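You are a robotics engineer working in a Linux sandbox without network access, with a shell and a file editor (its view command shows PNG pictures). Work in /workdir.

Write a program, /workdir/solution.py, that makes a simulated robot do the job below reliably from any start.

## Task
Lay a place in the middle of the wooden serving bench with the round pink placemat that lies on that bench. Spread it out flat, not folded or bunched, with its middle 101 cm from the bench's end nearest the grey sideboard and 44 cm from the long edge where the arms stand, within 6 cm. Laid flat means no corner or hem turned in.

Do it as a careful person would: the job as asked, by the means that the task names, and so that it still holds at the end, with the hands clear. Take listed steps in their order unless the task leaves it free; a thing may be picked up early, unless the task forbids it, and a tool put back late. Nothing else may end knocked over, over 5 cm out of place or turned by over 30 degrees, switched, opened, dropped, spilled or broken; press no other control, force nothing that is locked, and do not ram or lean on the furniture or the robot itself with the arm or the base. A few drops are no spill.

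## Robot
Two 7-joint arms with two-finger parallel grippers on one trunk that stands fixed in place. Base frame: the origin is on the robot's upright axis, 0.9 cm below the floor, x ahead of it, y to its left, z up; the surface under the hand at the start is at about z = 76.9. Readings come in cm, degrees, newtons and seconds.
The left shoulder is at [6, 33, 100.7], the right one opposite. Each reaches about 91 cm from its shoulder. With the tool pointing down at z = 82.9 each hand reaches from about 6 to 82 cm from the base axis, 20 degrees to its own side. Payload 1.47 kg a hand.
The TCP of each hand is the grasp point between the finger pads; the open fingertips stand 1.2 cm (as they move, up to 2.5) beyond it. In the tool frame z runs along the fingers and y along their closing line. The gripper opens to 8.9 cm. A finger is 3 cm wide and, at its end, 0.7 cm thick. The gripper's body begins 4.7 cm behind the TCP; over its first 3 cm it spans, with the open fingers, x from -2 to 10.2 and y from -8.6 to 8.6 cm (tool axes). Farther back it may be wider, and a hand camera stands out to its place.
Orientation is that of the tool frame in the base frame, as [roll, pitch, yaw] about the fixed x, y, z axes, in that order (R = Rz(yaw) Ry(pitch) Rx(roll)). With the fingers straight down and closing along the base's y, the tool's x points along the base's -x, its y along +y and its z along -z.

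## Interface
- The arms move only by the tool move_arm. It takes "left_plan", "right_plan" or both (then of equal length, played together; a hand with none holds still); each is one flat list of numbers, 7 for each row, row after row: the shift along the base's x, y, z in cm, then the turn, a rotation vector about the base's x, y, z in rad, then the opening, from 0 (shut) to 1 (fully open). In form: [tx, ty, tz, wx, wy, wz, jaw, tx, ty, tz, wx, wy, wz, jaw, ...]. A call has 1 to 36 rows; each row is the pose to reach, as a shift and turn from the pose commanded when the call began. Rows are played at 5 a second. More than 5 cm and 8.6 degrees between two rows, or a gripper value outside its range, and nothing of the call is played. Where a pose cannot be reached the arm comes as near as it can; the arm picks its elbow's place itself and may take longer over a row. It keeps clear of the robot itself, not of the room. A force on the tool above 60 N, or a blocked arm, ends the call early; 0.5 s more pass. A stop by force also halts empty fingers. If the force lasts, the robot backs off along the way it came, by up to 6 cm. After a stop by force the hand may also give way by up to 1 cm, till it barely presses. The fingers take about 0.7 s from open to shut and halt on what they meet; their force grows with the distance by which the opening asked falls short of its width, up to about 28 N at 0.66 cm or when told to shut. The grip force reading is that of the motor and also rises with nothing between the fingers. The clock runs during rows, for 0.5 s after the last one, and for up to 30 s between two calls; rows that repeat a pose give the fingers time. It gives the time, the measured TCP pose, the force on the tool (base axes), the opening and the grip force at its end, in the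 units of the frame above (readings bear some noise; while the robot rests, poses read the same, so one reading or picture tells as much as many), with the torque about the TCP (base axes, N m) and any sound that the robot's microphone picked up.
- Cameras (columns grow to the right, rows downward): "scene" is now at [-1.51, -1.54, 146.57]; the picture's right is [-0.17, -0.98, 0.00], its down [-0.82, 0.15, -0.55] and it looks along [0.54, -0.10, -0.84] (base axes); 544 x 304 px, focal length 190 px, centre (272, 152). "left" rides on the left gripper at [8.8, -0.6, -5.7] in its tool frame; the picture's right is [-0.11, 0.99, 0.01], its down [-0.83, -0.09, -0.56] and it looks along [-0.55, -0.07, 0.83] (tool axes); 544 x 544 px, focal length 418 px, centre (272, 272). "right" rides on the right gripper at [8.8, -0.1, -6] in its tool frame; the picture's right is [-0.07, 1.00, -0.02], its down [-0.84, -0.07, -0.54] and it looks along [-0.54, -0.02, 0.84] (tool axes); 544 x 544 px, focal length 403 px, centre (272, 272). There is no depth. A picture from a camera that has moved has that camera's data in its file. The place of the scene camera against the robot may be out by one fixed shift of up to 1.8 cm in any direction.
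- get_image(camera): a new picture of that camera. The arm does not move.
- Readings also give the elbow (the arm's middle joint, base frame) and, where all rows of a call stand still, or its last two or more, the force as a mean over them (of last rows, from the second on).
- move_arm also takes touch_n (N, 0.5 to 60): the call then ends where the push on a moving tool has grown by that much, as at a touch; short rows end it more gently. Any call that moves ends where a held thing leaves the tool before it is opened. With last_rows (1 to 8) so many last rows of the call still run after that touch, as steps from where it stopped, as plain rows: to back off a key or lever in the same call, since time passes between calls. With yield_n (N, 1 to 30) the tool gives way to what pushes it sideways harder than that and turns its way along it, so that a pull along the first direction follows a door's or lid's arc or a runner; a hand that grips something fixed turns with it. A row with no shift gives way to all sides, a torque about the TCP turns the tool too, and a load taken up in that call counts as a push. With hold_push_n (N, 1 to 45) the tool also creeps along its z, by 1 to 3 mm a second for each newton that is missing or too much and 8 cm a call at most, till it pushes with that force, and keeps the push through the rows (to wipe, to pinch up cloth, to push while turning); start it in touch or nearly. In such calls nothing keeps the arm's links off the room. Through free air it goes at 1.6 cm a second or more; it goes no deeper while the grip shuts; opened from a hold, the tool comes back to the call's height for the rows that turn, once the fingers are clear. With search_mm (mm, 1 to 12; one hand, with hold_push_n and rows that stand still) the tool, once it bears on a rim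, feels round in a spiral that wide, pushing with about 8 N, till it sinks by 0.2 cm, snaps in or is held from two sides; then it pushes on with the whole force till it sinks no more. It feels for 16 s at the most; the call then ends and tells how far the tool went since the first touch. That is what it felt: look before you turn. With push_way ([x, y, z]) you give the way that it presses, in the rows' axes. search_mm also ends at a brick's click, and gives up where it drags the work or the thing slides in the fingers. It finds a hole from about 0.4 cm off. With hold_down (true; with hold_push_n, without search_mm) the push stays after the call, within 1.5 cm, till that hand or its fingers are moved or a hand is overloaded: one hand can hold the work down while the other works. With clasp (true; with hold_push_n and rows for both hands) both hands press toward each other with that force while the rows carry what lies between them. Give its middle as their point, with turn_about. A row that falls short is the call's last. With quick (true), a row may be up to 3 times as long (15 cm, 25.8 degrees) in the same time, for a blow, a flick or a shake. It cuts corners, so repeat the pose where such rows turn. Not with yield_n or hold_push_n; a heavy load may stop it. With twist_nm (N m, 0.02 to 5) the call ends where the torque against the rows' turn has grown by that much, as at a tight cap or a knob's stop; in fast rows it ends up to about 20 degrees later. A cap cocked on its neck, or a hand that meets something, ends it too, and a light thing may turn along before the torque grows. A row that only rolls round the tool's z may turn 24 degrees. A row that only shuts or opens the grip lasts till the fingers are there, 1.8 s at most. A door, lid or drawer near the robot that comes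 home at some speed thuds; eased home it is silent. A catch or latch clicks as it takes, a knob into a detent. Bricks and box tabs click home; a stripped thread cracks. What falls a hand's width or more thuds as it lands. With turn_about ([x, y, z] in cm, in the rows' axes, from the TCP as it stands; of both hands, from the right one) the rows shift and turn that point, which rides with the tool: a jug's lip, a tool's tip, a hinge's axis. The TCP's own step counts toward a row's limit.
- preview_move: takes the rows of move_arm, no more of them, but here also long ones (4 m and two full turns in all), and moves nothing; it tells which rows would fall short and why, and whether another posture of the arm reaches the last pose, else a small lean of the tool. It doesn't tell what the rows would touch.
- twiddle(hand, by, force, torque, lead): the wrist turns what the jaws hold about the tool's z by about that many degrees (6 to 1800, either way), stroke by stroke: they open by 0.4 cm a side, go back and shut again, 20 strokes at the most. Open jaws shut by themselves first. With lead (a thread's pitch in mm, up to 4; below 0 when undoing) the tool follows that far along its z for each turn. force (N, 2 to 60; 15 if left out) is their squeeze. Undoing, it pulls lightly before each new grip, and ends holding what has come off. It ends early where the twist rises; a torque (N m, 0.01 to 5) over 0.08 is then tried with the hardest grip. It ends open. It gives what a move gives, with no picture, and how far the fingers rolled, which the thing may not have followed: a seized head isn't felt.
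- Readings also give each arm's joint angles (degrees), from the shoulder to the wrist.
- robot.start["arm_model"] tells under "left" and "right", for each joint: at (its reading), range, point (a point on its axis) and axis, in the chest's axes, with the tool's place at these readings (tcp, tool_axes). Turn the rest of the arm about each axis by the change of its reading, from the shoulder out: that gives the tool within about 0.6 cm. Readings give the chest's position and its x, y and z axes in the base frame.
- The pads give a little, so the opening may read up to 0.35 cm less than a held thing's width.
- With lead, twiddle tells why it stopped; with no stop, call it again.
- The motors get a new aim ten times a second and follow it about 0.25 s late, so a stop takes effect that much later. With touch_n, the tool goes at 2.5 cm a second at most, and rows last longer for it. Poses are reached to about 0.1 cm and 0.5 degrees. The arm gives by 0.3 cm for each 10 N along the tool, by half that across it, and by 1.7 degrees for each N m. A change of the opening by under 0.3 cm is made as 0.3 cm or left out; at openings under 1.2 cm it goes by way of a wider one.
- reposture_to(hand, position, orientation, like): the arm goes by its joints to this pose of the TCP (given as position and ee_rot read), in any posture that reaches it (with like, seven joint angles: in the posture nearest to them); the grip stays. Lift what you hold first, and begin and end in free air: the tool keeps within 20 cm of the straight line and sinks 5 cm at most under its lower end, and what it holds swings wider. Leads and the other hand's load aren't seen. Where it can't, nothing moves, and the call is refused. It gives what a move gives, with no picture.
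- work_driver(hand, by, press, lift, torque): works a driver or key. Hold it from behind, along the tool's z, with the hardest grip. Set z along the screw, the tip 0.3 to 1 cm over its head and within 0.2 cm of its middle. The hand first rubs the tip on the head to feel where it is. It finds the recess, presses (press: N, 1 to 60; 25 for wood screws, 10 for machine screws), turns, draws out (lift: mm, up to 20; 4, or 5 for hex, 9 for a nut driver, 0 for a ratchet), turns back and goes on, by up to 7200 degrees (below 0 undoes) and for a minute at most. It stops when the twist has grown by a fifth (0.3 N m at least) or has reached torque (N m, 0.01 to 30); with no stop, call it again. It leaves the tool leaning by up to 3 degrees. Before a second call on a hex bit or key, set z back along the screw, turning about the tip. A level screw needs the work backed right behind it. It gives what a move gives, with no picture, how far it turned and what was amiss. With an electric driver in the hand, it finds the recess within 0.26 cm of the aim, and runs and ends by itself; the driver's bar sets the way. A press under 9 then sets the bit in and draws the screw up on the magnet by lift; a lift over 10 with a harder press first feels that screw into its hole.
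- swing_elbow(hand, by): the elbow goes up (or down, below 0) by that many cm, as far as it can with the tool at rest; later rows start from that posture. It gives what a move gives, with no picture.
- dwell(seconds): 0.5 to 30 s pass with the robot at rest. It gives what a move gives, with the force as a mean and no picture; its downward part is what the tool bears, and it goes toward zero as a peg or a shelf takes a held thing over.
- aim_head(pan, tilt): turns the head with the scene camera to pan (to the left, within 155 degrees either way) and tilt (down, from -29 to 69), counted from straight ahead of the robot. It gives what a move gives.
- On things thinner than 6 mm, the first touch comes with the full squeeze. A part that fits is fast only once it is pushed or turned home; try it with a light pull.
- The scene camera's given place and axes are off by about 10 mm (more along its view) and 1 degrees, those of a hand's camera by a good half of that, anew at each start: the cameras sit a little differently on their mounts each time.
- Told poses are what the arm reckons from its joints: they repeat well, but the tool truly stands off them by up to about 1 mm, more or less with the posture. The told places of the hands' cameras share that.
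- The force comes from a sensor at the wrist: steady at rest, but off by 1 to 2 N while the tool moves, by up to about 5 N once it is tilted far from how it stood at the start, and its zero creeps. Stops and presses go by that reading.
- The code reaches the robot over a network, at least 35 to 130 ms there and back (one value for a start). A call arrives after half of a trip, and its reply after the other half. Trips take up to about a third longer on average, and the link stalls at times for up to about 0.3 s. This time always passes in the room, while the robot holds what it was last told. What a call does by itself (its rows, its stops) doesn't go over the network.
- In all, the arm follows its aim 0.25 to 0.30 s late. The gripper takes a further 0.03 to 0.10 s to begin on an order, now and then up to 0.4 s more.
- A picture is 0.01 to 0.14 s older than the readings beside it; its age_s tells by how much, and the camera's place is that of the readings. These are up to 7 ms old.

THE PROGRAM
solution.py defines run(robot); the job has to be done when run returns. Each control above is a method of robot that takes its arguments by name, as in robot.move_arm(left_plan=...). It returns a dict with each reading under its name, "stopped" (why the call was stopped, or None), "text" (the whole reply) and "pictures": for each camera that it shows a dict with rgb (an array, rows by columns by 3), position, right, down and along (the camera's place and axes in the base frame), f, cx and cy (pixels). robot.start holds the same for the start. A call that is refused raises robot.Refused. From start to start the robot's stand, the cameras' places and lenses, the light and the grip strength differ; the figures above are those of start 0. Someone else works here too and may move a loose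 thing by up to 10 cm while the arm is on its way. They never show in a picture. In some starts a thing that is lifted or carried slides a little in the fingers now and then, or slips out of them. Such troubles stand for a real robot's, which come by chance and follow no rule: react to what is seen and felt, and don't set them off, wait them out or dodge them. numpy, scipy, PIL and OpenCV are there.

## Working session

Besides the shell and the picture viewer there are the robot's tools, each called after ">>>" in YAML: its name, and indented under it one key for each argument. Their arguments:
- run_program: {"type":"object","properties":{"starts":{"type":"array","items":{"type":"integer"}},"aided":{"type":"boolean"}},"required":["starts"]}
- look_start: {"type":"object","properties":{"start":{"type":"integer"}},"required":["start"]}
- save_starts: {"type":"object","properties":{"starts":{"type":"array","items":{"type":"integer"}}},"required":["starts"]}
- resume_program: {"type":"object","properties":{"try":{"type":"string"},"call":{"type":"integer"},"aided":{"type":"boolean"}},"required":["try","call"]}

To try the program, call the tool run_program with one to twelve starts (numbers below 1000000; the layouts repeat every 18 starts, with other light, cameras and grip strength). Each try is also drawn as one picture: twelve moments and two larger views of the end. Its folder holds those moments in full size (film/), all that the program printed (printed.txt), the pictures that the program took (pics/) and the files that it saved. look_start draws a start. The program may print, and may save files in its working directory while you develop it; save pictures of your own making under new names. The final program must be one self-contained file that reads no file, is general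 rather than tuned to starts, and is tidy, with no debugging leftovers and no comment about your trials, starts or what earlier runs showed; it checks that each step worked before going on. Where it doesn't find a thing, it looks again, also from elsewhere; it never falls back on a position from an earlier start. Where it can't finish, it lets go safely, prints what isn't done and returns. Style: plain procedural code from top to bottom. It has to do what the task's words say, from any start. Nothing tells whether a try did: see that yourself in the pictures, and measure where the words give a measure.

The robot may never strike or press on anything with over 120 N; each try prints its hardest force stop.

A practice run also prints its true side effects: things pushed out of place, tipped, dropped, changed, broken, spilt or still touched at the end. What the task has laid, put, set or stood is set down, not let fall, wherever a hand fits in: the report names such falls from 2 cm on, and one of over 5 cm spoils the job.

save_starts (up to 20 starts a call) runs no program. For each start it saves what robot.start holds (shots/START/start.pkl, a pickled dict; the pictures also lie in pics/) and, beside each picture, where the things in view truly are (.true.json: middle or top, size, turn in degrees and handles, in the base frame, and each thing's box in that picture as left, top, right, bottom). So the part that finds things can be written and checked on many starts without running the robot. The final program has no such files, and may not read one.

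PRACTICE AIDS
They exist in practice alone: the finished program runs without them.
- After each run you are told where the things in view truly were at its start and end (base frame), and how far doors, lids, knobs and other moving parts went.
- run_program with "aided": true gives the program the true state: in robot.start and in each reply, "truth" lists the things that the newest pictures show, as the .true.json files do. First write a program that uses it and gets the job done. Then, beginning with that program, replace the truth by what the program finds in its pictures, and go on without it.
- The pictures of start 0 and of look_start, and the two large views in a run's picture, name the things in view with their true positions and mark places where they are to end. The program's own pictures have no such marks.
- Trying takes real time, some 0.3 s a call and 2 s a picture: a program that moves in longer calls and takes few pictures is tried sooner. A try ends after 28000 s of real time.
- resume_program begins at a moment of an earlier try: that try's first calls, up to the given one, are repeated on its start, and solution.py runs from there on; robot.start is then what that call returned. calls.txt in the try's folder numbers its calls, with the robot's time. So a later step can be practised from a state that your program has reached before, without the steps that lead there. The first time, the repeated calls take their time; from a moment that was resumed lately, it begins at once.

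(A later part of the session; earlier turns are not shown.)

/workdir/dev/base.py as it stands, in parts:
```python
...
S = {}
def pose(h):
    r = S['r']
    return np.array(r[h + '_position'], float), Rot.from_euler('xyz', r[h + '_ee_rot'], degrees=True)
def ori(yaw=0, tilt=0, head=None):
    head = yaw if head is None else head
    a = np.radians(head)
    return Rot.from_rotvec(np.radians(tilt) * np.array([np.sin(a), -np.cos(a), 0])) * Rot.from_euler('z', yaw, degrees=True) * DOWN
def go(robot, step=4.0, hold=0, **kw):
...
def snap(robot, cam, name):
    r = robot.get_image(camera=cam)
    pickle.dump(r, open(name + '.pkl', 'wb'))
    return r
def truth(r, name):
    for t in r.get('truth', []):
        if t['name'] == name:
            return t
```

>>> run_program:
  starts: [0]
  aided: true

```text
start 0: the program ran to its end; ended at 16 s after 14 calls; force stops 0; side effects: none; picture: runs/003_start0/film.png
truly, at the start (base frame, cm): round placemat middle [75.6, -31.4, 77.0], its own corners [[89.9, -43.1, 77.0], [87.4, -17.1, 77.0], [61.3, -19.6, 77.0], [63.9, -45.7, 77.0]], 100% lying open; serving bench middle top [71.5, 15.9, 76.9], turned 96.0 degrees; flamingo figure middle [40.2, -15.1, 89.4], turned 150.0 degrees; plastic cup middle [48.4, -7.7, 81.9], turned 111.0 degrees; succulent middle [40.3, -33.8, 82.2], turned 102.0 degrees; plastic cup middle [36.4, 20.2, 81.9], turned 46.0 degrees; plastic cup middle [37.1, 5.9, 81.9], turned 80.0 degrees; plastic cup middle [44.9, 34.0, 81.9], turned 129.0 degrees; water jug middle [36.3, 46.7, 87.4], turned 116.0 degrees; bud vase middle [47.5, -52.2, 84.4], turned 42.0 degrees
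truly, at the end (base frame, cm): round placemat middle [75.6, -31.4, 77.0], its own corners [[89.9, -43.1, 77.0], [87.4, -17.1, 77.0], [61.3, -19.6, 77.0], [63.9, -45.7, 77.0]], 100% lying open; serving bench middle top [71.5, 15.9, 76.9], turned 96.0 degrees; lantern button middle [33.1, 69.5, 92.6], slid to -0.0 (shut 0.0, open 0.2); dispenser lid middle [32.7, 94.5, 112.5], turned 96.0 degrees; lantern handle middle [28.6, 69.0, 91.3], turned to -80.3 degrees (shut -95.0, open 95.0); drink dispenser middle [35.5, 94.8, 101.4], turned 96.0 degrees; table lantern middle [33.1, 69.5, 84.5], turned 96.0 degrees; dispenser stand middle [32.7, 94.5, 84.5], turned 96.0 degrees; dispenser tap middle [45.9, 97.6, 97.9], turned to 0.0 degrees (shut 0.0, open 90.0); water jug middle [36.3, 46.7, 87.4], turned 116.0 degrees
truly, parts that move: lantern button slides from 0 (shut) to 2 (open) mm: -0 at the start, -0 to -0 on the way, -0 at the end; lantern handle turns from -95 (shut) to 95 (open) degrees: -80.3 at the start, -80.3 to -80.3 on the way, -80.3 at the end; dispenser tap turns from 0 (shut) to 90 (open) degrees: 0 at the start, 0 to 0 on the way, 0 at the end
11.0, 'tilt': 0, 'foot_top_z': [76.9, 86.9]}, {'name': 'succulent', 'centre': [40.3, -33.8, 82.2], 'size': [8.4, 8.4, 10.5], 'yaw': 102.0, 'tilt': 0, 'foot_top_z': [76.9, 87.4]}, {'name': 'plastic cup', 'centre': [36.4, 20.2, 81.9], 'size': [7.4, 7.2, 10.0], 'yaw': 46.0, 'tilt': 0, 'foot_top_z': [76.9, 86.9]}, {'name': 'plastic cup', 'centre': [37.1, 5.9, 81.9], 'size': [7.4, 7.2, 10.0], 'yaw': 80.0, 'tilt': 0, 'foot_top_z': [76.9, 86.9]}, {'name': 'plastic cup', 'centre': [44.9, 34.0, 81.9], 'size': [7.4, 7.2, 10.0], 'yaw': 129.0, 'tilt': 0, 'foot_top_z': [76.9, 86.9]}, {'name': 'water jug', 'centre': [36.3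, 46.7, 87.4], 'size': [17.5, 11.9, 21.0], 'yaw': 116.0, 'tilt': 0, 'foot_top_z': [76.9, 97.9], 'handles': [[32.9, 53.9, 90.3]]}, {'name': 'bud vase', 'centre': [47.5, -52.2, 84.4], 'size': [6.9, 6.9, 15.0], 'yaw': 42.0, 'tilt': 0, 'foot_top_z': [76.9, 91.9]}]
t 1.6 left aim [ 42.1  19.1 118. ] at [42.09, 19.11, 118.04] [180.0, 0.1, 179.9] F [0.0, 0.0, -0.1] gap 8.87 q [73.3, -19.5, -39.7, 95.6, -12.5, 99.3, -147.0] el [7.5, 39.7, 129.7] None []
t 1.6 right aim [ 42.5 -18.3 118. ] at [42.46, -18.22, 118.05] [180.0, 0.1, -180.0] F [-0.2, 0.3, 0.0] gap 8.87 q [66.4, -16.0, -35.2, 94.5, -9.3, 98.5, -149.1] el [7.2, -37.9, 130.01] None []
time: 1.6
left_position: [42.09, 19.11, 118.04]
left_ee_rot: [180.0, 0.1, 179.9]
left_contact_force: [0.0, 0.0, -0.1]
left_torque: [-0.02, 0.0, 0.0]
left_finger_gap: 8.87
left_grasp_force: 0.0
left_joint angles: [73.3, -19.5, -39.7, 95.6, -12.5, 99.3, -147.0]
left_elbow: [7.5, 39.7, 129.7]
right_position: [42.46, -18.22, 118.05]
right_ee_rot: [180.0, 0.1, -180.0]
right_contact_force: [-0.2, 0.3, 0.0]
right_torque: [-0.05, -0.03, -0.01]
right_finger_gap: 8.87
right_grasp_force: 0.0
right_joint angles: [66.4, -16.0, -35.2, 94.5, -9.3, 98.5, -149.1]
right_elbow: [7.2, -37.9, 130.01]
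left joints allow a turn about the tool's z of: [80.0, -330.0]
right joints allow a turn about the tool's z of: [330.0, -30.0]
chest position: [0.01, 0.01, 100.71]
chest axes: [[1.0, 0.0, 0.0], [0.0, 1.0, 0.0], [0.0, 0.0, 1.0]]
head pan, tilt: [-10.0, 56.8]
t 5.9 left aim [ 25  70 118] at [25.08, 69.9, 118.05] [180.0, -0.2, -119.9] F [-0.3, 0.0, 0.0] gap 8.87 q [45.0, -48.4, -56.8, 86.2, -44.4, 117.1, -144.3] el [-5.0, 50.19, 122.29] None []
t 5.9 right aim [ 25 -70 118] at [25.09, -70.0, 117.98] [-179.9, -0.3, 160.2] F [-0.4, -0.1, -0.3] gap 8.87 q [57.7, -61.2, -48.3, 84.1, -57.5, 129.3, -175.5] el [-3.49, -55.39, 117.91] None []
[]
[]
[]
[]
[]
```

View /workdir/runs/003_start0/film.png

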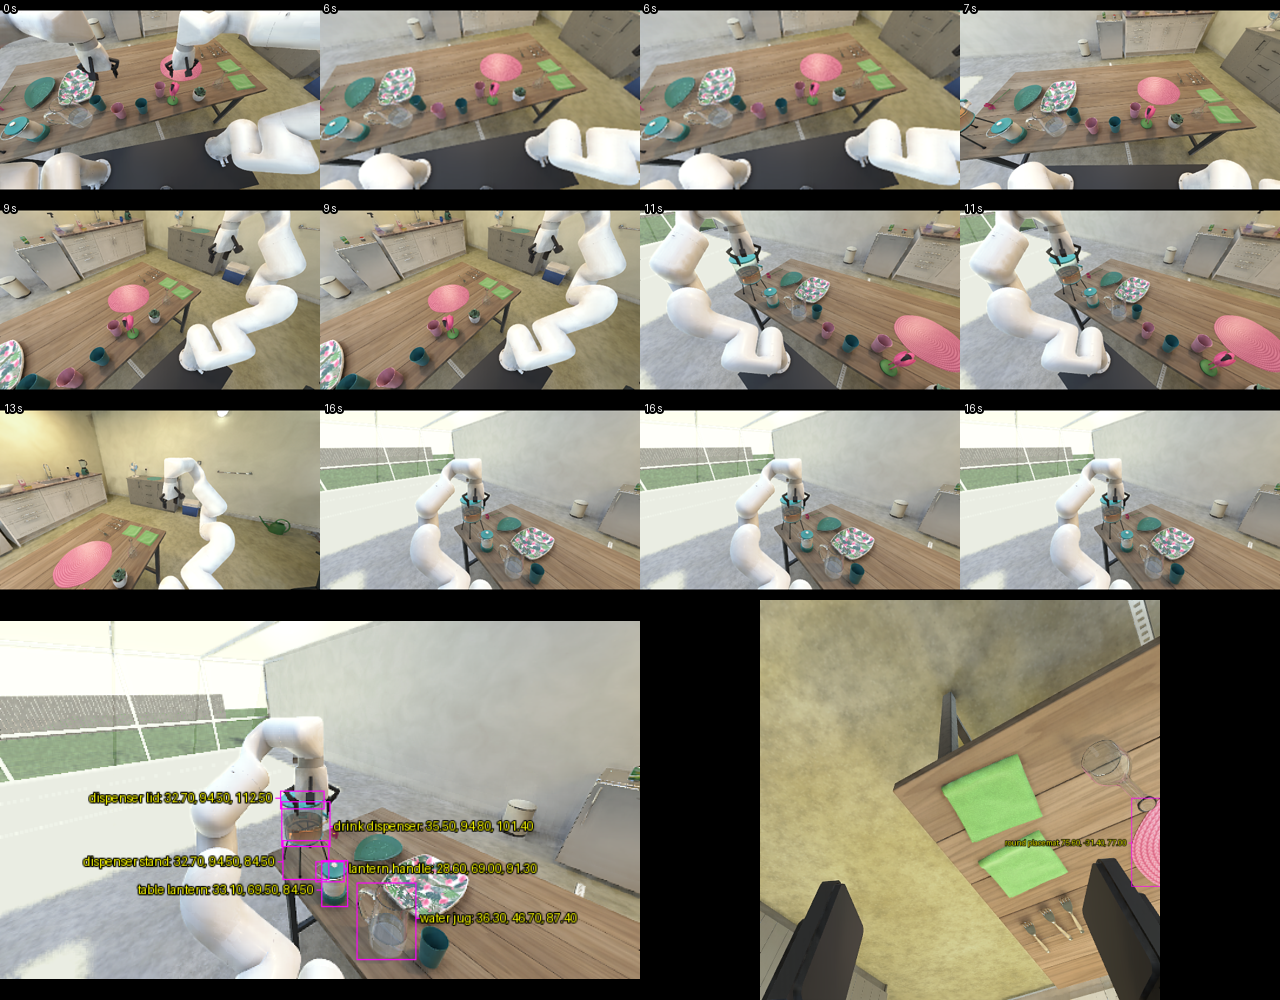

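```bash
cd /workdir; find runs/003_start0 | head -60; cat runs/003_start0/calls.txt | cut -c1-200; python3 -c "
from PIL import Image
import pickle,glob
W=Image.new('RGB',(1088*2,608*2))
for i,n in enumerate(['sc0','sc1','sc2','sc3']):
    d=pickle.load(open(glob.glob(f'runs/003_start0/**/{n}.pkl',recursive=True)[0],'rb'))
    im=Image.fromarray(d['pictures']['scene']['rgb']).resize((1088,608),Image.LANCZOS)
    W.paste(im,((i%2)*1088,(i//2)*608))
W.save('pics/m.png')
print(d.keys())
"
```

```text
runs/003_start0
runs/003_start0/film
runs/003_start0/film/10_16s.png
runs/003_start0/film/04_9s.png
runs/003_start0/film/08_13s.png
runs/003_start0/film/02_6s.png
runs/003_start0/film/01_6s.png
runs/003_start0/film/09_16s.png
runs/003_start0/film/11_16s.png
runs/003_start0/film/00_0s.png
runs/003_start0/film/07_11s.png
runs/003_start0/film/06_11s.png
runs/003_start0/film/05_9s.png
runs/003_start0/film/03_7s.png
runs/003_start0/calls.txt
runs/003_start0/solution.py
runs/003_start0/sc1.pkl
runs/003_start0/sc4.pkl
runs/003_start0/sc0.pkl
runs/003_start0/l0.pkl
runs/003_start0/printed.txt
runs/003_start0/sc3.pkl
runs/003_start0/sc2.pkl
runs/003_start0/pics
runs/003_start0/pics/014_right.json
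runs/003_start0/pics/009_scene.png
runs/003_start0/pics/000_scene.png
runs/003_start0/pics/013_scene.png
runs/003_start0/pics/000_left.json
runs/003_start0/pics/011_scene.png
runs/003_start0/pics/000_left.png
runs/003_start0/pics/009_scene.json
runs/003_start0/pics/007_scene.png
runs/003_start0/pics/011_scene.json
runs/003_start0/pics/000_scene.json
runs/003_start0/pics/015_left.png
runs/003_start0/pics/005_scene.png
runs/003_start0/pics/013_scene.json
runs/003_start0/pics/005_scene.json
runs/003_start0/pics/000_right.png
runs/003_start0/pics/014_right.png
runs/003_start0/pics/015_left.json
runs/003_start0/pics/007_scene.json
runs/003_start0/pics/000_right.json
runs/003_start0/r0.pkl
runs/003_start0/film.png
1 1.6 s move_arm
2 5.9 s move_arm
3 7.1 s aim_head
4 7.2 s get_image
5 8.8 s aim_head
6 8.9 s get_image
7 10.9 s aim_head
8 11.0 s get_image
9 13.3 s aim_head
10 13.4 s get_image
11 15.8 s aim_head
12 15.9 s get_image
13 16.1 s get_image
14 16.1 s get_image
dict_keys(['stopped', 'text', 'taken', 'truth', 'pictures'])
```

View /workdir/pics/m.png

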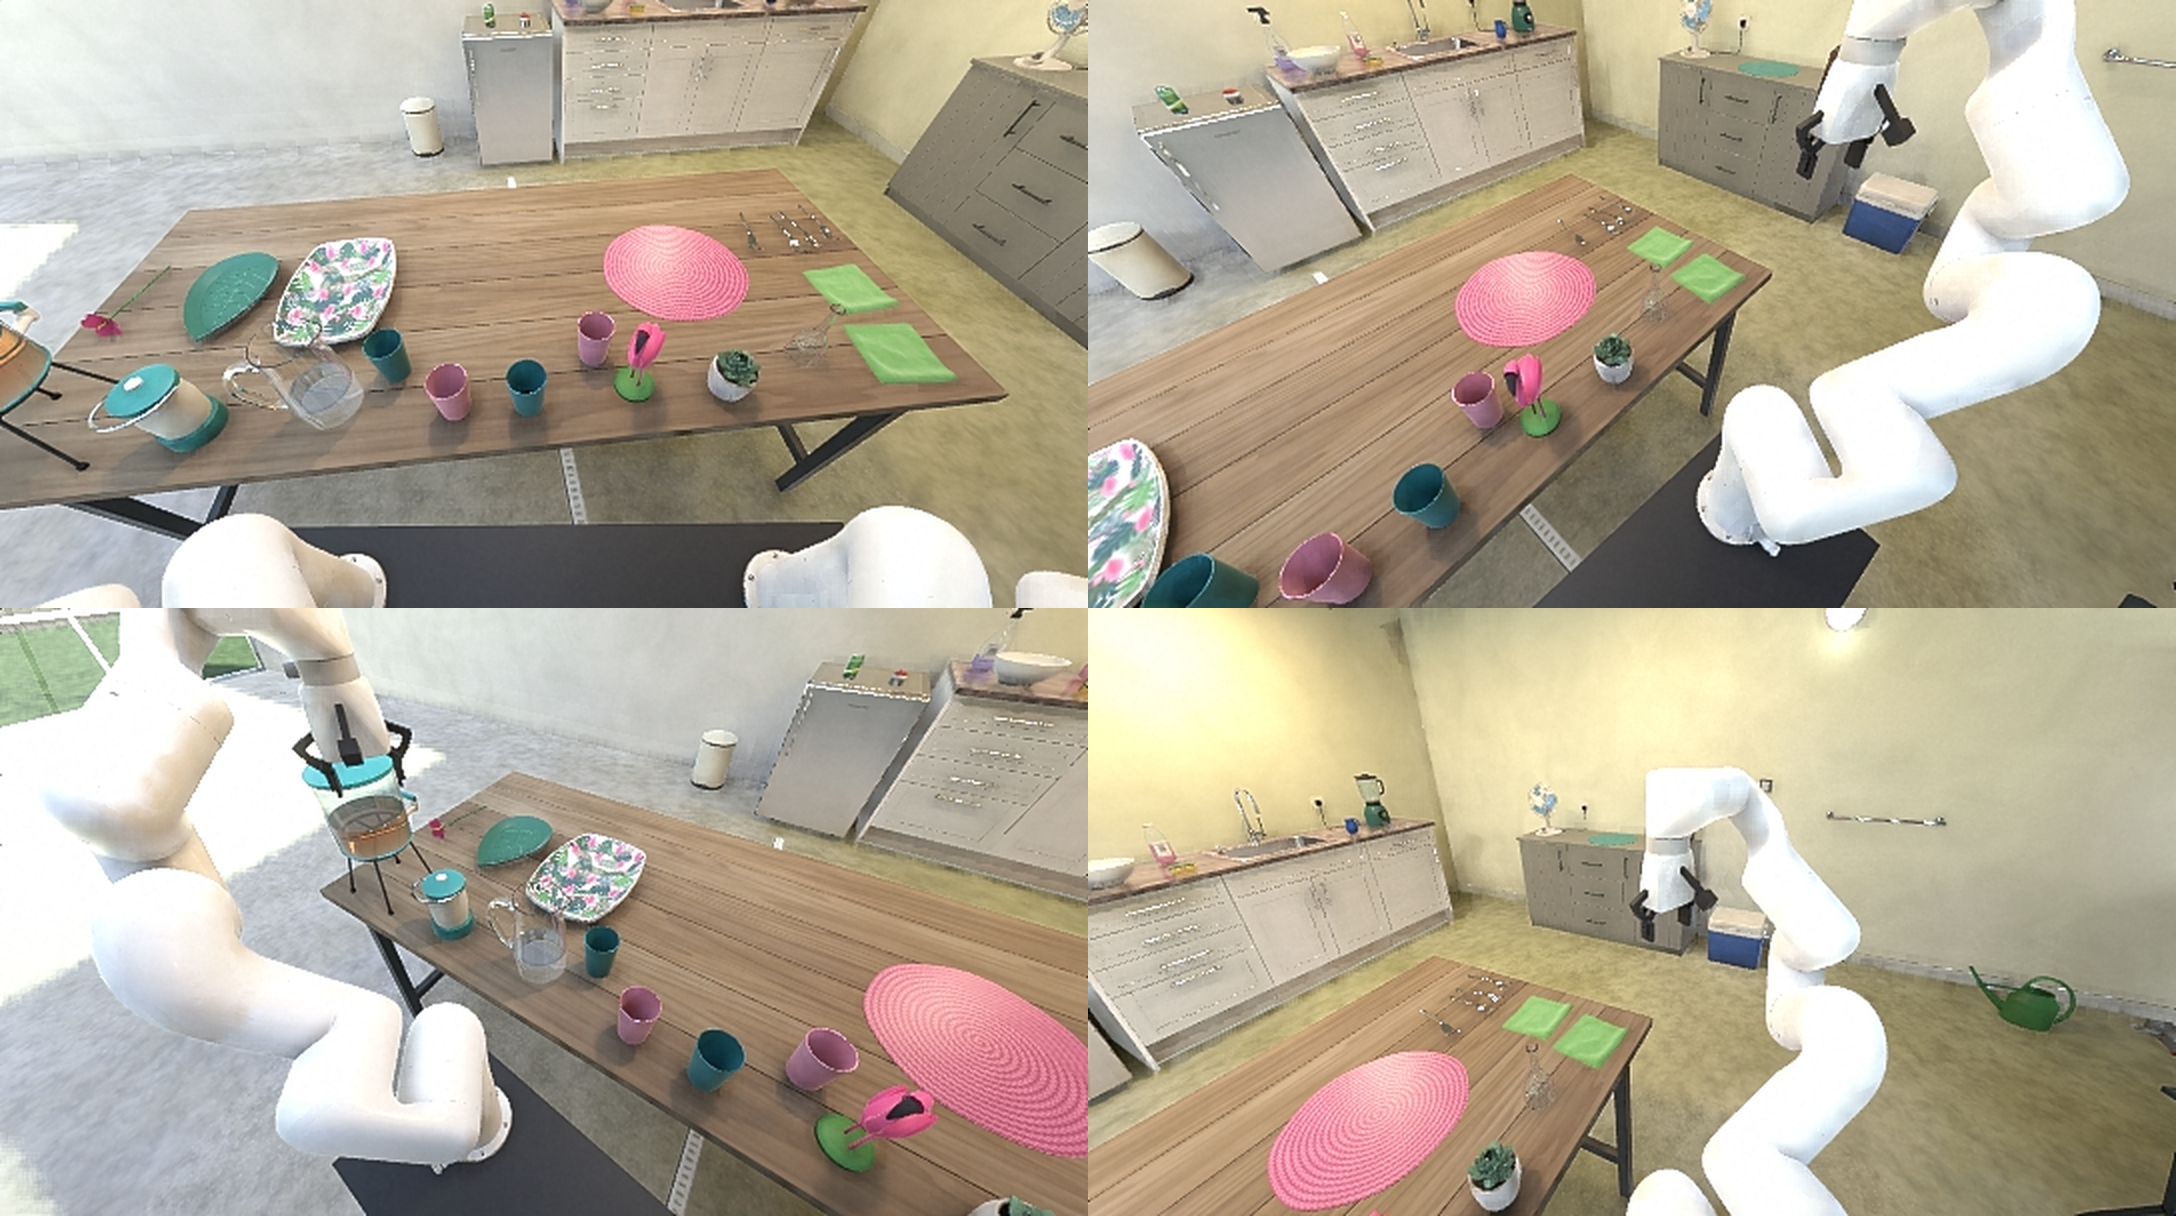

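```bash
cd /workdir; cat > dev/viz.py <<'EOF'
import numpy as np, cv2, pickle, json
from PIL import Image
def load(path):
    if path.endswith('.pkl'):
        d=pickle.load(open(path,'rb')); return list(d['pictures'].values())[0]
    p=json.load(open(path[:-4]+'.json'))
    p={k:(np.array(v) if isinstance(v,list) else v) for k,v in p.items()}
    p['rgb']=np.array(Image.open(path).convert('RGB')); return p
def proj(p,P):
    d=P-p['position']; z=d@p['along']
    z=np.where(z>1e-3,z,1e-3)
    return p['cx']+p['f']*(d@p['right'])/z, p['cy']+p['f']*(d@p['down'])/z
def back(p,u,v,z):
    r=p['along']+p['right']*(u-p['cx'])/p['f']+p['down']*(v-p['cy'])/p['f']
    return p['position']+r*(z-p['position'][2])/r[2]
def top(p,z,x=(10,130),y=(-105,135),res=0.25):
    X,Y=np.meshgrid(np.arange(x[1],x[0],-res),np.arange(y[1],y[0],-res),indexing='ij')
    u,v=proj(p,np.stack([X,Y,np.full_like(X,z)],-1))
    return cv2.remap(p['rgb'],(u-.5).astype('f4'),(v-.5).astype('f4'),cv2.INTER_LINEAR)
EOF
python3 -c "
import sys; sys.path.insert(0,'dev')
from viz import *
g=np.array([71.5,15.9]); a=np.radians(96); u=np.array([np.cos(a),np.sin(a)]); n=np.array([u[1],-u[0]])
ims=[]
for f in ['sc0','sc1','sc2','r0']:
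    p=load(f'runs/003_start0/{f}.pkl'); im=top(p,76.9)
    c=[g+s*101*u+t*44*n for s,t in [(-1,-1),(1,-1),(1,1),(-1,1)]]
    px=lambda q:(int((135-q[1])*4),int((130-q[0])*4))
    cv2.polylines(im,[np.array([px(q) for q in c])],True,(0,0,255),1)
    cv2.circle(im,px(g),74,(0,0,255),1); cv2.circle(im,px([75.6,-31.4]),74,(0,0,255),1)
    ims.append(im)
Image.fromarray(np.vstack([np.hstack(ims[:2]),np.hstack(ims[2:])])).save('pics/m.png')
"
```

```text
(no output)
```

View /workdir/pics/m.png

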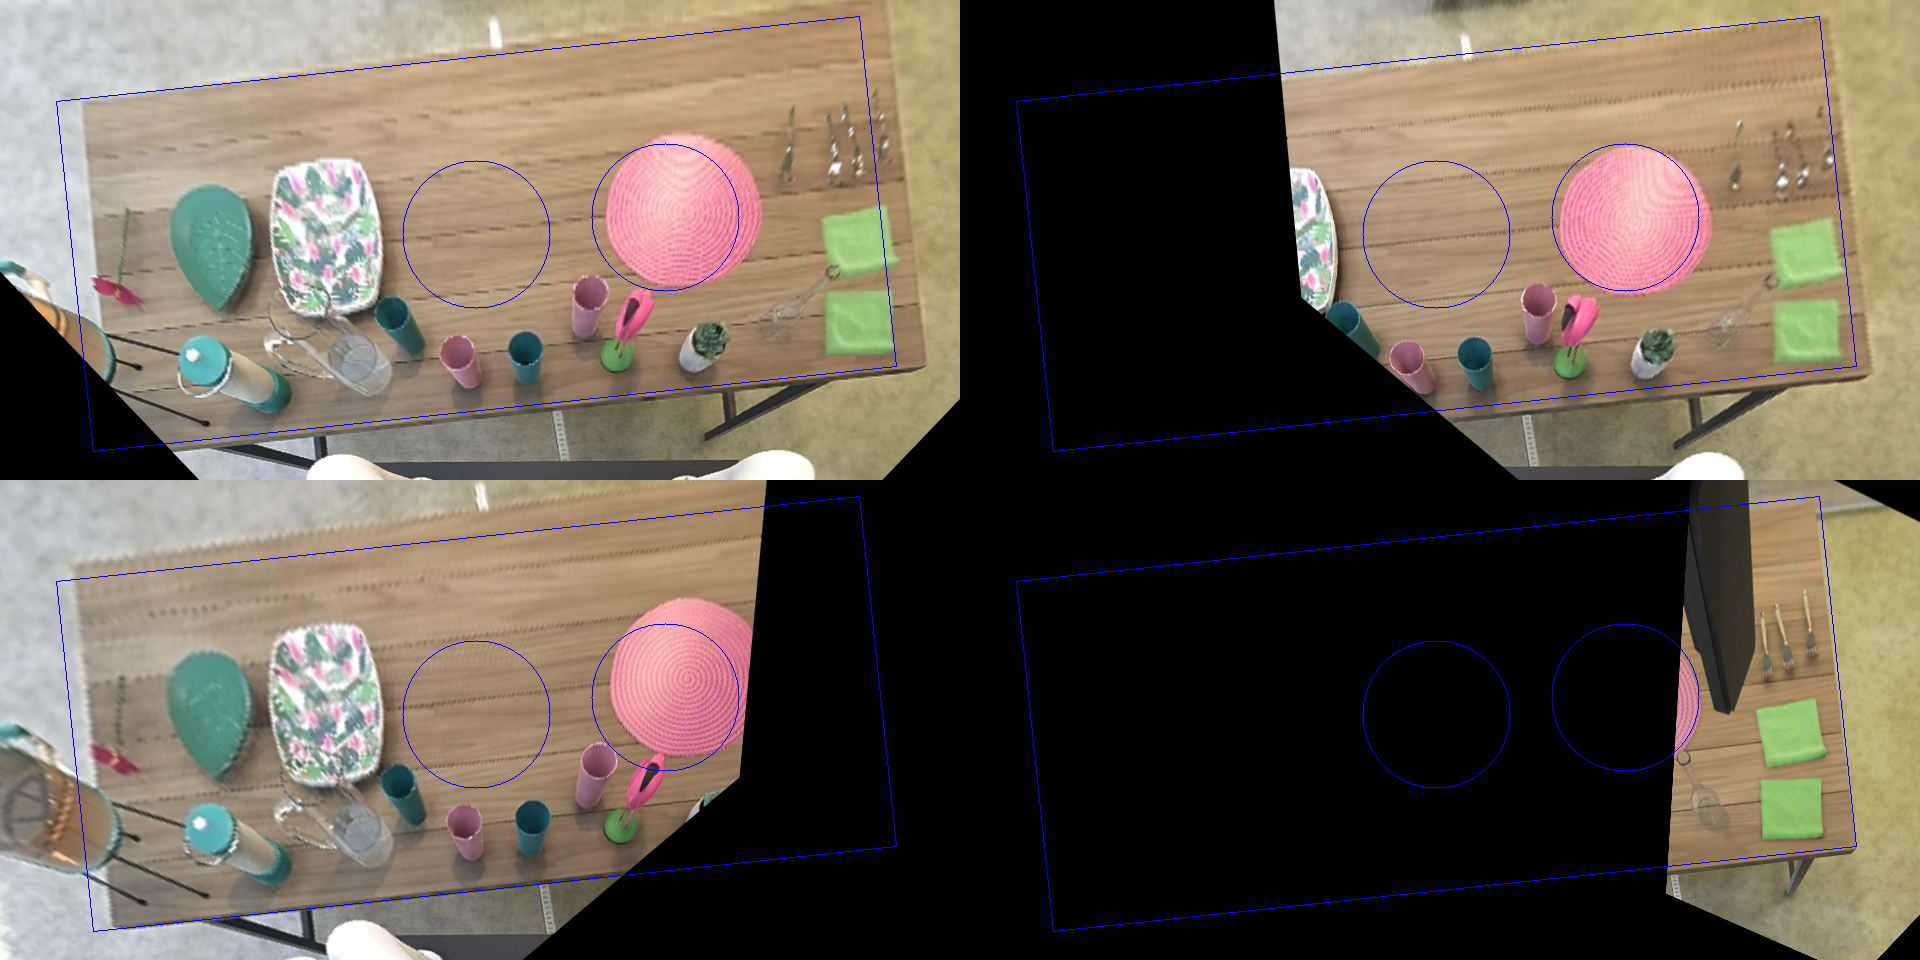

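```bash
cd /workdir; cat dev/base.py > solution.py; cat >> solution.py <<'EOF'
SH = {'left': np.array([6, 33.]), 'right': np.array([6, -33.])}
def out(h, p, tilt):
    d = np.array(p[:2]) - SH[h]
    az = np.degrees(np.arctan2(d[1], d[0]))
    return ori(az + 180, tilt, az)
def show(robot, n):
    r = snap(robot, 'scene', n)
    print('   MAT', truth(r, 'round placemat'))
def run(robot):
    S['r'] = robot.start
    m = np.array(truth(robot.start, 'round placemat')['centre']); g = np.array(truth(robot.start, 'serving bench middle')['top'])
    zt = g[2]
    l, r = pose('left')[0], pose('right')[0]
    go(robot, left=([l[0], l[1], 120], None, 1), right=([r[0], r[1], 120], None, 1))
    go(robot, left=([45, 28, 122], ori(90), 1), right=([45, -28, 122], ori(-90), 1))
    go(robot, left=([50, 30, 125], ori(180, 30, 0), 1), right=([60, -33, 125], ori(-180, 33, 0), 1))
    snap(robot, 'right', 'r0'); snap(robot, 'left', 'l0')
    robot.aim_head(pan=-5, tilt=45)
    d = (g - m)[:2]; d /= np.linalg.norm(d)
    p = m[:2] + 13 * d
    go(robot, right=([*p, zt + 25], out('right', p, 20), 0))
    go(robot, right=([*p, zt + 6], out('right', p, 20), 0))
    show(robot, 's0')
    go(robot, step=0.3, right=([*p, zt], out('right', p, 20), 0), touch_n=3)
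    print(S['r']['text'])
    show(robot, 's1'); snap(robot, 'right', 'r1')
    for i in range(2):
        q = pose('right')[0] + [*(7 * d), 0]
        go(robot, step=0.7, right=(q, None, 0), hold_push_n=4)
        print(S['r']['text'])
        show(robot, f's{2+i}'); snap(robot, 'right', f'r{2+i}')
    go(robot, step=2, right=(pose('right')[0] + [0, 0, 10], None, 0))
    go(robot, right=([60, -20, 125], ori(-180, 33, 0), 1))
    show(robot, 's5'); snap(robot, 'right', 'r5')
EOF
```

```text
(no output)
```

>>> run_program:
  starts: [0]
  aided: true

```text
start 0: the program ran to its end; ended at 29 s after 22 calls; force stops 0; side effects: none; picture: runs/004_start0/film.png
truly, at the start (base frame, cm): round placemat middle [75.6, -31.4, 77.0], its own corners [[89.9, -43.1, 77.0], [87.4, -17.1, 77.0], [61.3, -19.6, 77.0], [63.9, -45.7, 77.0]], 100% lying open; serving bench middle top [71.5, 15.9, 76.9], turned 96.0 degrees; flamingo figure middle [40.2, -15.1, 89.4], turned 150.0 degrees; plastic cup middle [48.4, -7.7, 81.9], turned 111.0 degrees; succulent middle [40.3, -33.8, 82.2], turned 102.0 degrees; plastic cup middle [36.4, 20.2, 81.9], turned 46.0 degrees; plastic cup middle [37.1, 5.9, 81.9], turned 80.0 degrees; plastic cup middle [44.9, 34.0, 81.9], turned 129.0 degrees; water jug middle [36.3, 46.7, 87.4], turned 116.0 degrees; bud vase middle [47.5, -52.2, 84.4], turned 42.0 degrees
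truly, at the end (base frame, cm): round placemat middle [74.3, -17.4, 77.0], its own corners [[88.4, -29.4, 77.0], [86.3, -3.4, 77.0], [60.2, -5.4, 77.0], [62.3, -31.5, 77.0]], 100% lying open; serving bench middle top [71.5, 15.9, 76.9], turned 96.0 degrees; flamingo figure middle [40.2, -15.1, 89.4], turned 150.0 degrees; plastic cup middle [44.9, 34.0, 81.9], turned 129.0 degrees; water jug middle [36.3, 46.7, 87.4], turned 116.0 degrees
, 49.0, -21.4, 83.7, 23.8, 31.3, -7.7]
right_elbow: [27.89, -20.19, 116.2]
right joints allow a turn about the tool's z of: [200.0, -210.0]
chest position: [-0.0, 0.01, 100.71]
chest axes: [[1.0, 0.0, 0.0001], [0.0, 1.0, 0.0], [-0.0001, 0.0, 1.0]]
head pan, tilt: [-5.0, 44.9]
   MAT {'name': 'round placemat', 'centre': [75.0, -24.4, 77.0], 'corners': [[56.9, -25.9, 77.0], [75.4, -43.0, 77.0], [93.8, -22.8, 77.0], [71.2, -6.1, 77.0]], 'top_z': 77.1, 'own_corners': [[89.1, -36.3, 77.0], [86.9, -10.3, 77.0], [60.8, -12.4, 77.0], [63.0, -38.5, 77.0]], 'lies_open': 1.0}
t 22.9 right aim [73.4 -4.4 79.9] at [73.45, -4.5, 79.86] [179.8, -20.1, 12.3] F [-0.5, -1.3, 3.4] gap 0.0 q [39.8, 53.1, -22.6, 76.6, 21.6, 34.5, 0.7] el [27.5, -17.71, 114.4] None []
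time: 22.9
left_position: [49.96, 29.94, 124.97]
left_ee_rot: [179.9, -29.9, -0.1]
left_contact_force: [0.3, -0.6, 0.0]
left_torque: [0.07, 0.04, 0.03]
left_finger_gap: 8.87
left_grasp_force: 0.1
left_joint angles: [33.6, -26.6, -19.1, 105.0, -16.2, 71.2, 15.3]
left_elbow: [-0.3, 39.2, 129.1]
right_position: [73.45, -4.5, 79.86]
right_ee_rot: [179.8, -20.1, 12.3]
right_contact_force: [-0.5, -1.3, 3.4]
right_torque: [-0.04, -0.07, 0.01]
right_finger_gap: 0.0
right_grasp_force: 22.3
right_joint angles: [39.8, 53.1, -22.6, 76.6, 21.6, 34.5, 0.7]
right_elbow: [27.5, -17.71, 114.4]
right joints allow a turn about the tool's z of: [190.0, -210.0]
chest position: [-0.0, 0.01, 100.71]
chest axes: [[1.0, 0.0, 0.0001], [0.0, 1.0, 0.0], [-0.0001, 0.0, 1.0]]
head pan, tilt: [-5.0, 44.9]
   MAT {'name': 'round placemat', 'centre': [74.3, -17.5, 77.0], 'corners': [[56.2, -17.9, 77.0], [73.6, -36.2, 77.0], [93.1, -16.0, 77.0], [71.8, 0.9, 77.0]], 'top_z': 77.1, 'own_corners': [[88.4, -29.5, 77.0], [86.3, -3.4, 77.0], [60.2, -5.5, 77.0], [62.3, -31.6, 77.0]], 'lies_open': 1.0}
t 24.7 right aim [73.4 -4.5 89.9] at [73.37, -4.44, 89.52] [179.9, -19.9, 12.2] F [-0.4, 0.2, -0.5] gap 0.0 q [40.6, 45.3, -24.7, 73.6, 17.9, 45.2, 2.8] el [25.79, -18.91, 117.9] None []
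t 28.3 right aim [ 60 -20 125] at [60.07, -19.99, 124.98] [179.7, -33.3, 0.2] F [-0.5, 0.0, 0.0] gap 8.87 q [53.1, -5.5, -33.2, 88.3, -15.0, 65.1, 21.6] el [9.21, -33.5, 130.32] None []
   MAT {'name': 'round placemat', 'centre': [74.3, -17.4, 77.0], 'corners': [[56.5, -21.0, 77.0], [75.8, -35.9, 77.0], [93.0, -14.8, 77.0], [70.6, 0.9, 77.0]], 'top_z': 77.1, 'own_corners': [[88.4, -29.4, 77.0], [86.3, -3.4, 77.0], [60.2, -5.4, 77.0], [62.3, -31.5, 77.0]], 'lies_open': 1.0}
```

View /workdir/runs/004_start0/film.png

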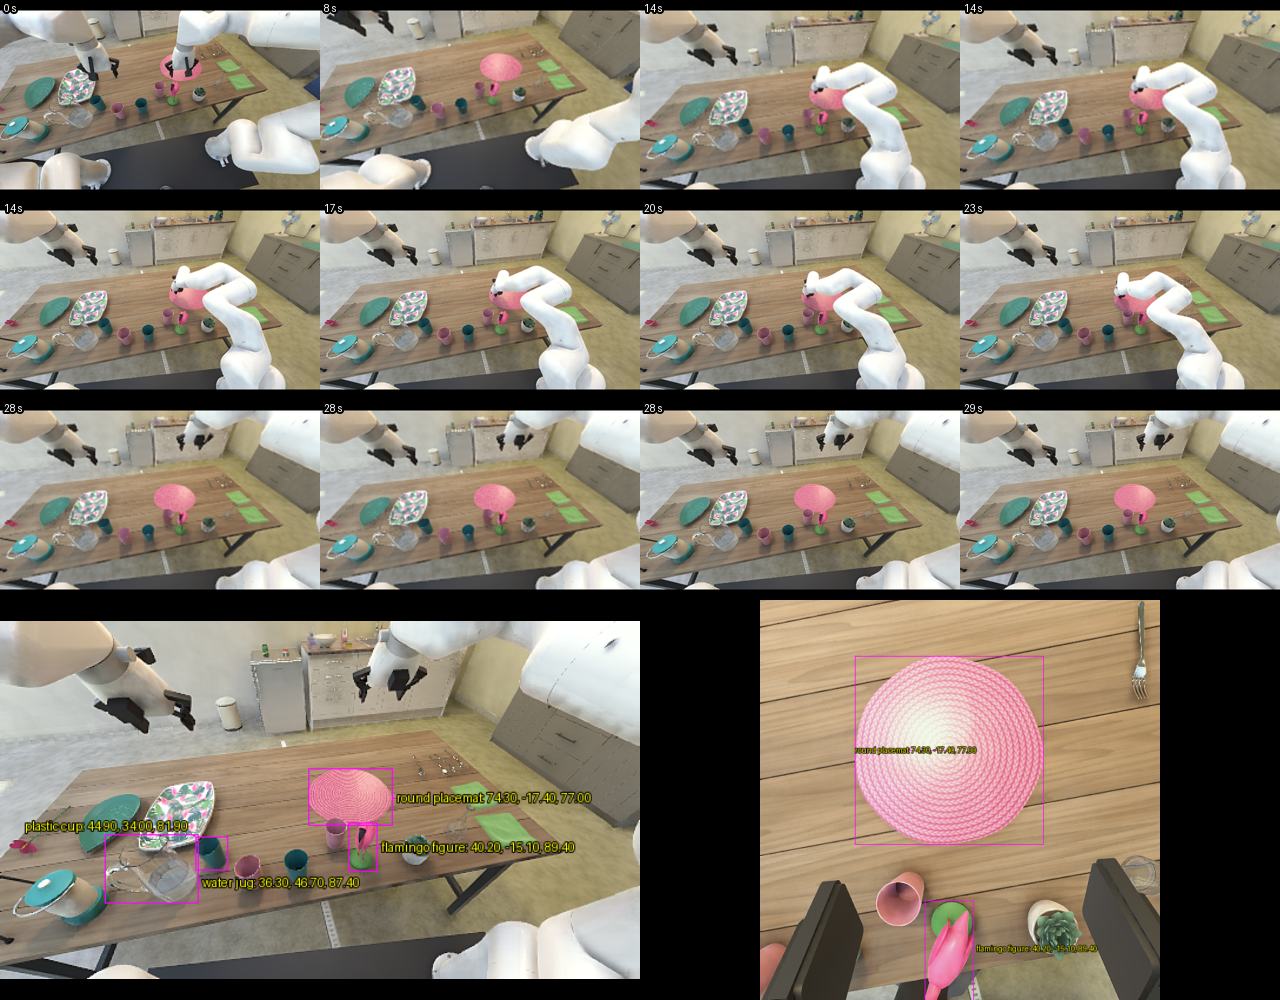

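```bash
cd /workdir; grep -E "^t |topped|touch" runs/004_start0/printed.txt | cut -c1-330; python3 -c "
import sys; sys.path.insert(0,'dev')
from viz import *
ims=[load(f'runs/004_start0/{f}.pkl')['rgb'] for f in ['l0','r0','r1','r2','r3','r5']]
Image.fromarray(np.vstack([np.hstack(ims[:3]),np.hstack(ims[3:])])).save('pics/m.png')
"
```

```text
t 1.6 left aim [ 42.1  19.1 120. ] at [42.08, 19.0, 120.07] [-179.9, 0.1, 179.9] F [-0.2, 0.0, -0.2] gap 8.87 q [73.5, -17.3, -40.2, 90.6, -11.3, 102.5, -148.0] el [7.9, 38.7, 129.9] None []
t 1.6 right aim [ 42.5 -18.3 120. ] at [42.5, -18.17, 120.02] [180.0, 0.0, -180.0] F [-0.2, 0.3, 0.0] gap 8.87 q [66.4, -14.0, -35.7, 89.5, -8.3, 101.8, -150.2] el [7.6, -36.9, 130.21] None []
t 4.7 left aim [ 45  28 122] at [45.05, 28.17, 121.94] [-179.9, -0.3, -89.9] F [-0.1, -0.2, 0.2] gap 8.87 q [55.3, -12.7, -39.3, 84.5, -8.0, 105.0, -75.3] el [7.3, 36.89, 130.19] None []
t 4.7 right aim [ 45 -28 122] at [44.99, -28.11, 122.08] [179.9, 0.0, 90.1] F [-0.7, -0.2, 0.2] gap 8.87 q [50.8, -11.8, -35.7, 84.2, -7.2, 105.2, -76.3] el [7.21, -36.29, 130.31] None []
t 7.8 left aim [ 50  30 125] at [50.0, 29.93, 124.95] [-180.0, -30.0, 0.1] F [0.2, -0.7, 0.1] gap 8.87 q [33.5, -26.5, -18.9, 105.1, -16.4, 71.2, 15.7] el [-0.3, 39.2, 129.1] None []
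t 7.8 right aim [ 60 -33 125] at [60.03, -33.01, 124.89] [-179.8, -33.2, -0.1] F [-0.5, -0.2, 0.1] gap 8.87 q [34.7, -10.2, -30.1, 93.1, -7.6, 62.6, 4.9] el [6.89, -35.61, 130.31] None []
t 11.6 right aim [ 74.5 -18.4 101.9] at [74.52, -18.42, 101.85] [-180.0, -19.8, 11.6] F [-0.2, 0.1, -0.6] gap 0.0 q [30.6, 33.1, -27.1, 72.9, 17.8, 57.8, -8.7] el [24.4, -24.91, 122.69] None []
t 14.0 right aim [ 74.5 -18.4  82.9] at [74.45, -18.47, 83.02] [-180.0, -19.8, 12.1] F [-0.3, -0.2, -0.4] gap 0.0 q [29.5, 43.2, -21.8, 87.8, 25.2, 33.3, -15.4] el [27.49, -23.12, 118.68] None []
t 17.2 right aim [ 74.5 -18.4  76.9] at [74.53, -18.44, 79.91] [-180.0, -19.8, 12.1] F [-0.3, 0.0, 0.6] gap 0.0 q [28.3, 46.3, -20.0, 87.7, 26.2, 30.1, -16.2] el [28.49, -22.89, 117.4] stopped in row 13 (right hand): the force on the tool changed by as much as was asked; the commanded pose now lies on the row's line, as far alon
stopped in row 13 (right hand): the force on the tool changed by as much as was asked; the commanded pose now lies on the row's line, as far along as the tool got
t 20.1 right aim [ 73.9 -11.5  79.9] at [74.03, -11.4, 79.87] [179.8, -20.1, 12.3] F [-0.6, -0.9, 3.4] gap 0.0 q [34.7, 49.0, -21.4, 83.7, 23.8, 31.3, -7.7] el [27.89, -20.19, 116.2] None []
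t 22.9 right aim [73.4 -4.4 79.9] at [73.45, -4.5, 79.86] [179.8, -20.1, 12.3] F [-0.5, -1.3, 3.4] gap 0.0 q [39.8, 53.1, -22.6, 76.6, 21.6, 34.5, 0.7] el [27.5, -17.71, 114.4] None []
t 24.7 right aim [73.4 -4.5 89.9] at [73.37, -4.44, 89.52] [179.9, -19.9, 12.2] F [-0.4, 0.2, -0.5] gap 0.0 q [40.6, 45.3, -24.7, 73.6, 17.9, 45.2, 2.8] el [25.79, -18.91, 117.9] None []
t 28.3 right aim [ 60 -20 125] at [60.07, -19.99, 124.98] [179.7, -33.3, 0.2] F [-0.5, 0.0, 0.0] gap 8.87 q [53.1, -5.5, -33.2, 88.3, -15.0, 65.1, 21.6] el [9.21, -33.5, 130.32] None []
```

View /workdir/pics/m.png

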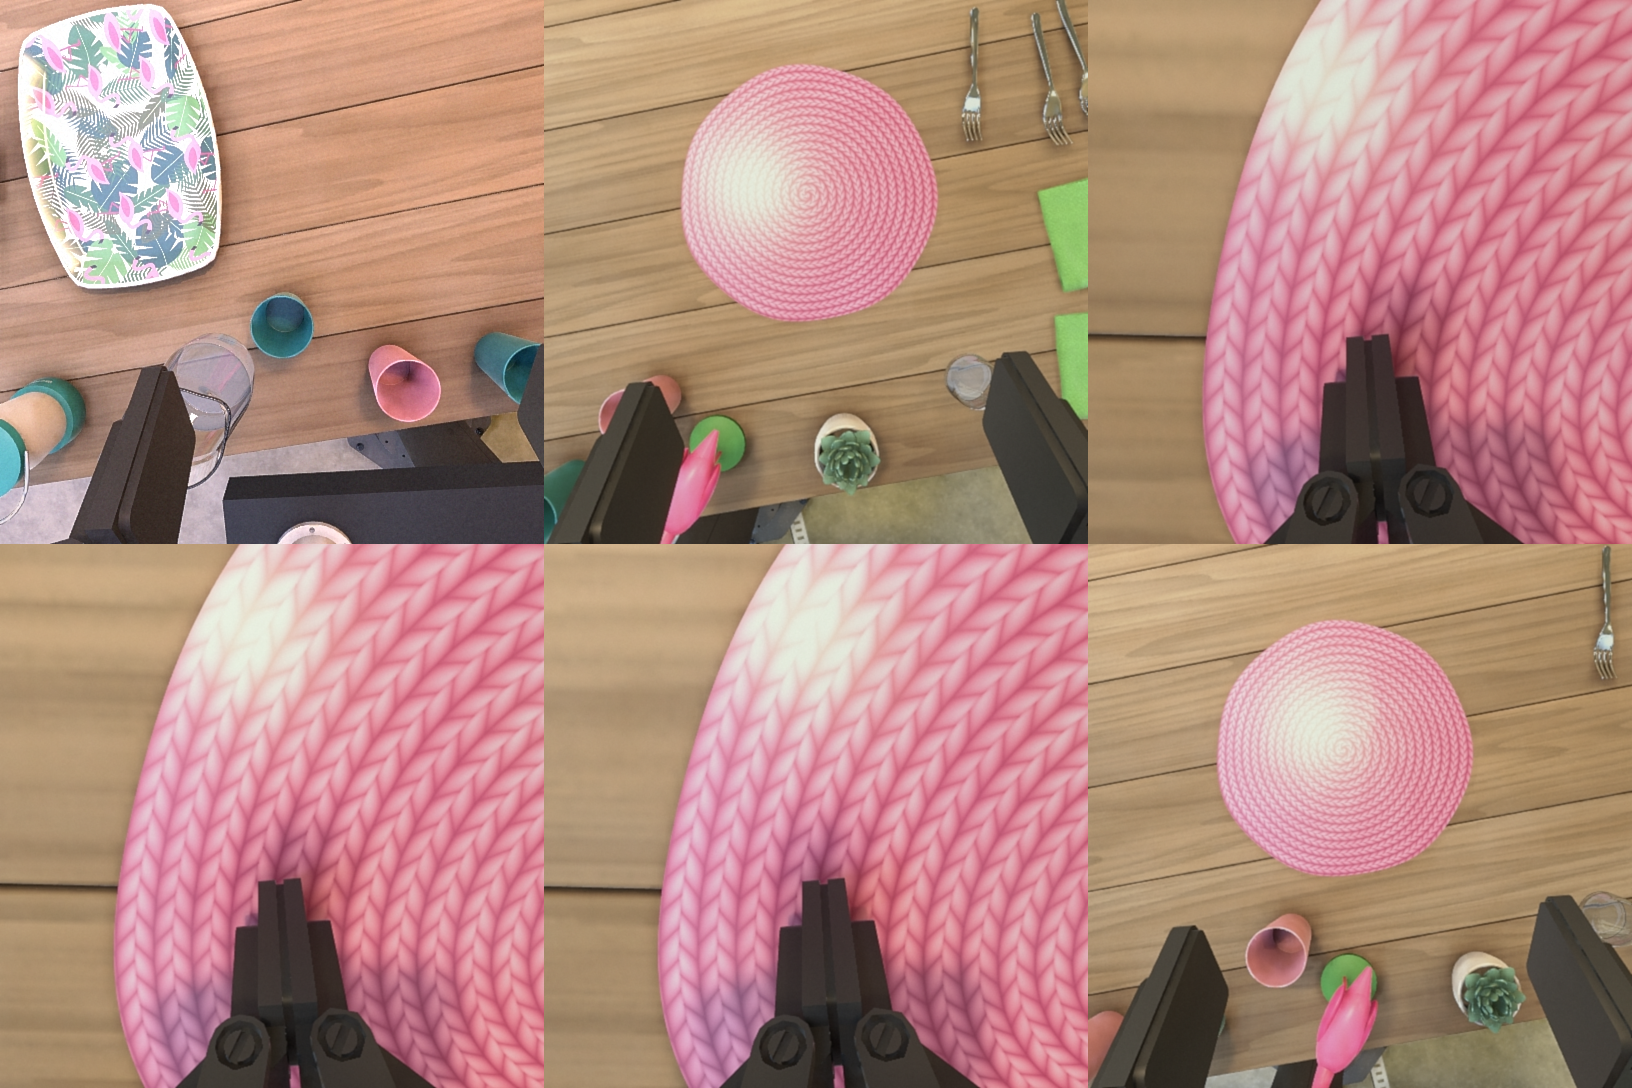

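```bash
cd /workdir; cat >> dev/base.py <<'EOF'
SH = {'left': np.array([6, 33.]), 'right': np.array([6, -33.])}
def out(h, p, tilt):
    d = np.array(p[:2]) - SH[h]
    az = np.degrees(np.arctan2(d[1], d[0]))
    return ori(az + 180, tilt, az)
def show(robot, n, cam='scene'):
    r = snap(robot, cam, n)
    t = truth(r, 'round placemat')
    print('   MAT', n, t and (t['centre'], t['top_z'], t['lies_open'], t['own_corners']))
    return t and np.array(t['centre'])
def stroke(robot, h, p, v, zt, name, push=4, step=0.7):
    go(robot, **{h: ([*p, zt + 25], out(h, p, 20), 0)})
    go(robot, **{h: ([*p, zt + 5], out(h, p, 20), 0)})
    go(robot, step=0.3, touch_n=3, **{h: ([*p, zt], out(h, p, 20), 0)})
    go(robot, step=step, hold_push_n=push, **{h: (pose(h)[0] + [*v, 0], None, 0)})
    show(robot, name + 'a')
    go(robot, step=2, **{h: (pose(h)[0] + [0, 0, 20], None, 0)})
EOF
cat dev/base.py > solution.py; cat >> solution.py <<'EOF'
def run(robot):
    S['r'] = robot.start
    m = np.array(truth(robot.start, 'round placemat')['centre']); g = np.array(truth(robot.start, 'serving bench middle')['top'])
    zt = g[2]
    l, r = pose('left')[0], pose('right')[0]
    go(robot, left=([l[0], l[1], 120], None, 1), right=([r[0], r[1], 120], None, 1))
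    go(robot, left=([45, 28, 122], ori(90), 0), right=([45, -28, 122], ori(-90), 0))
    go(robot, left=([50, 35, 125], ori(180, 30, 0), 0), right=([60, -33, 125], ori(-180, 33, 0), 0))
    robot.aim_head(pan=-5, tilt=45)
    for i, (o, v) in enumerate([((0, 0), (0, 10)), ((-12, 0), (0, 10)), ((0, -13), (0, 10)), ((-12, 0), (8, 0)), ((-9, -9), (-7, -7))]):
        print('STROKE', o, v, m)
        stroke(robot, 'right', m[:2] + o, v, zt, f's{i}')
        go(robot, right=([m[0] - 5, m[1], 125], ori(-180, 33, 0), 0))
        m = show(robot, f'r{i}', 'right')
EOF
```

```text
(no output)
```

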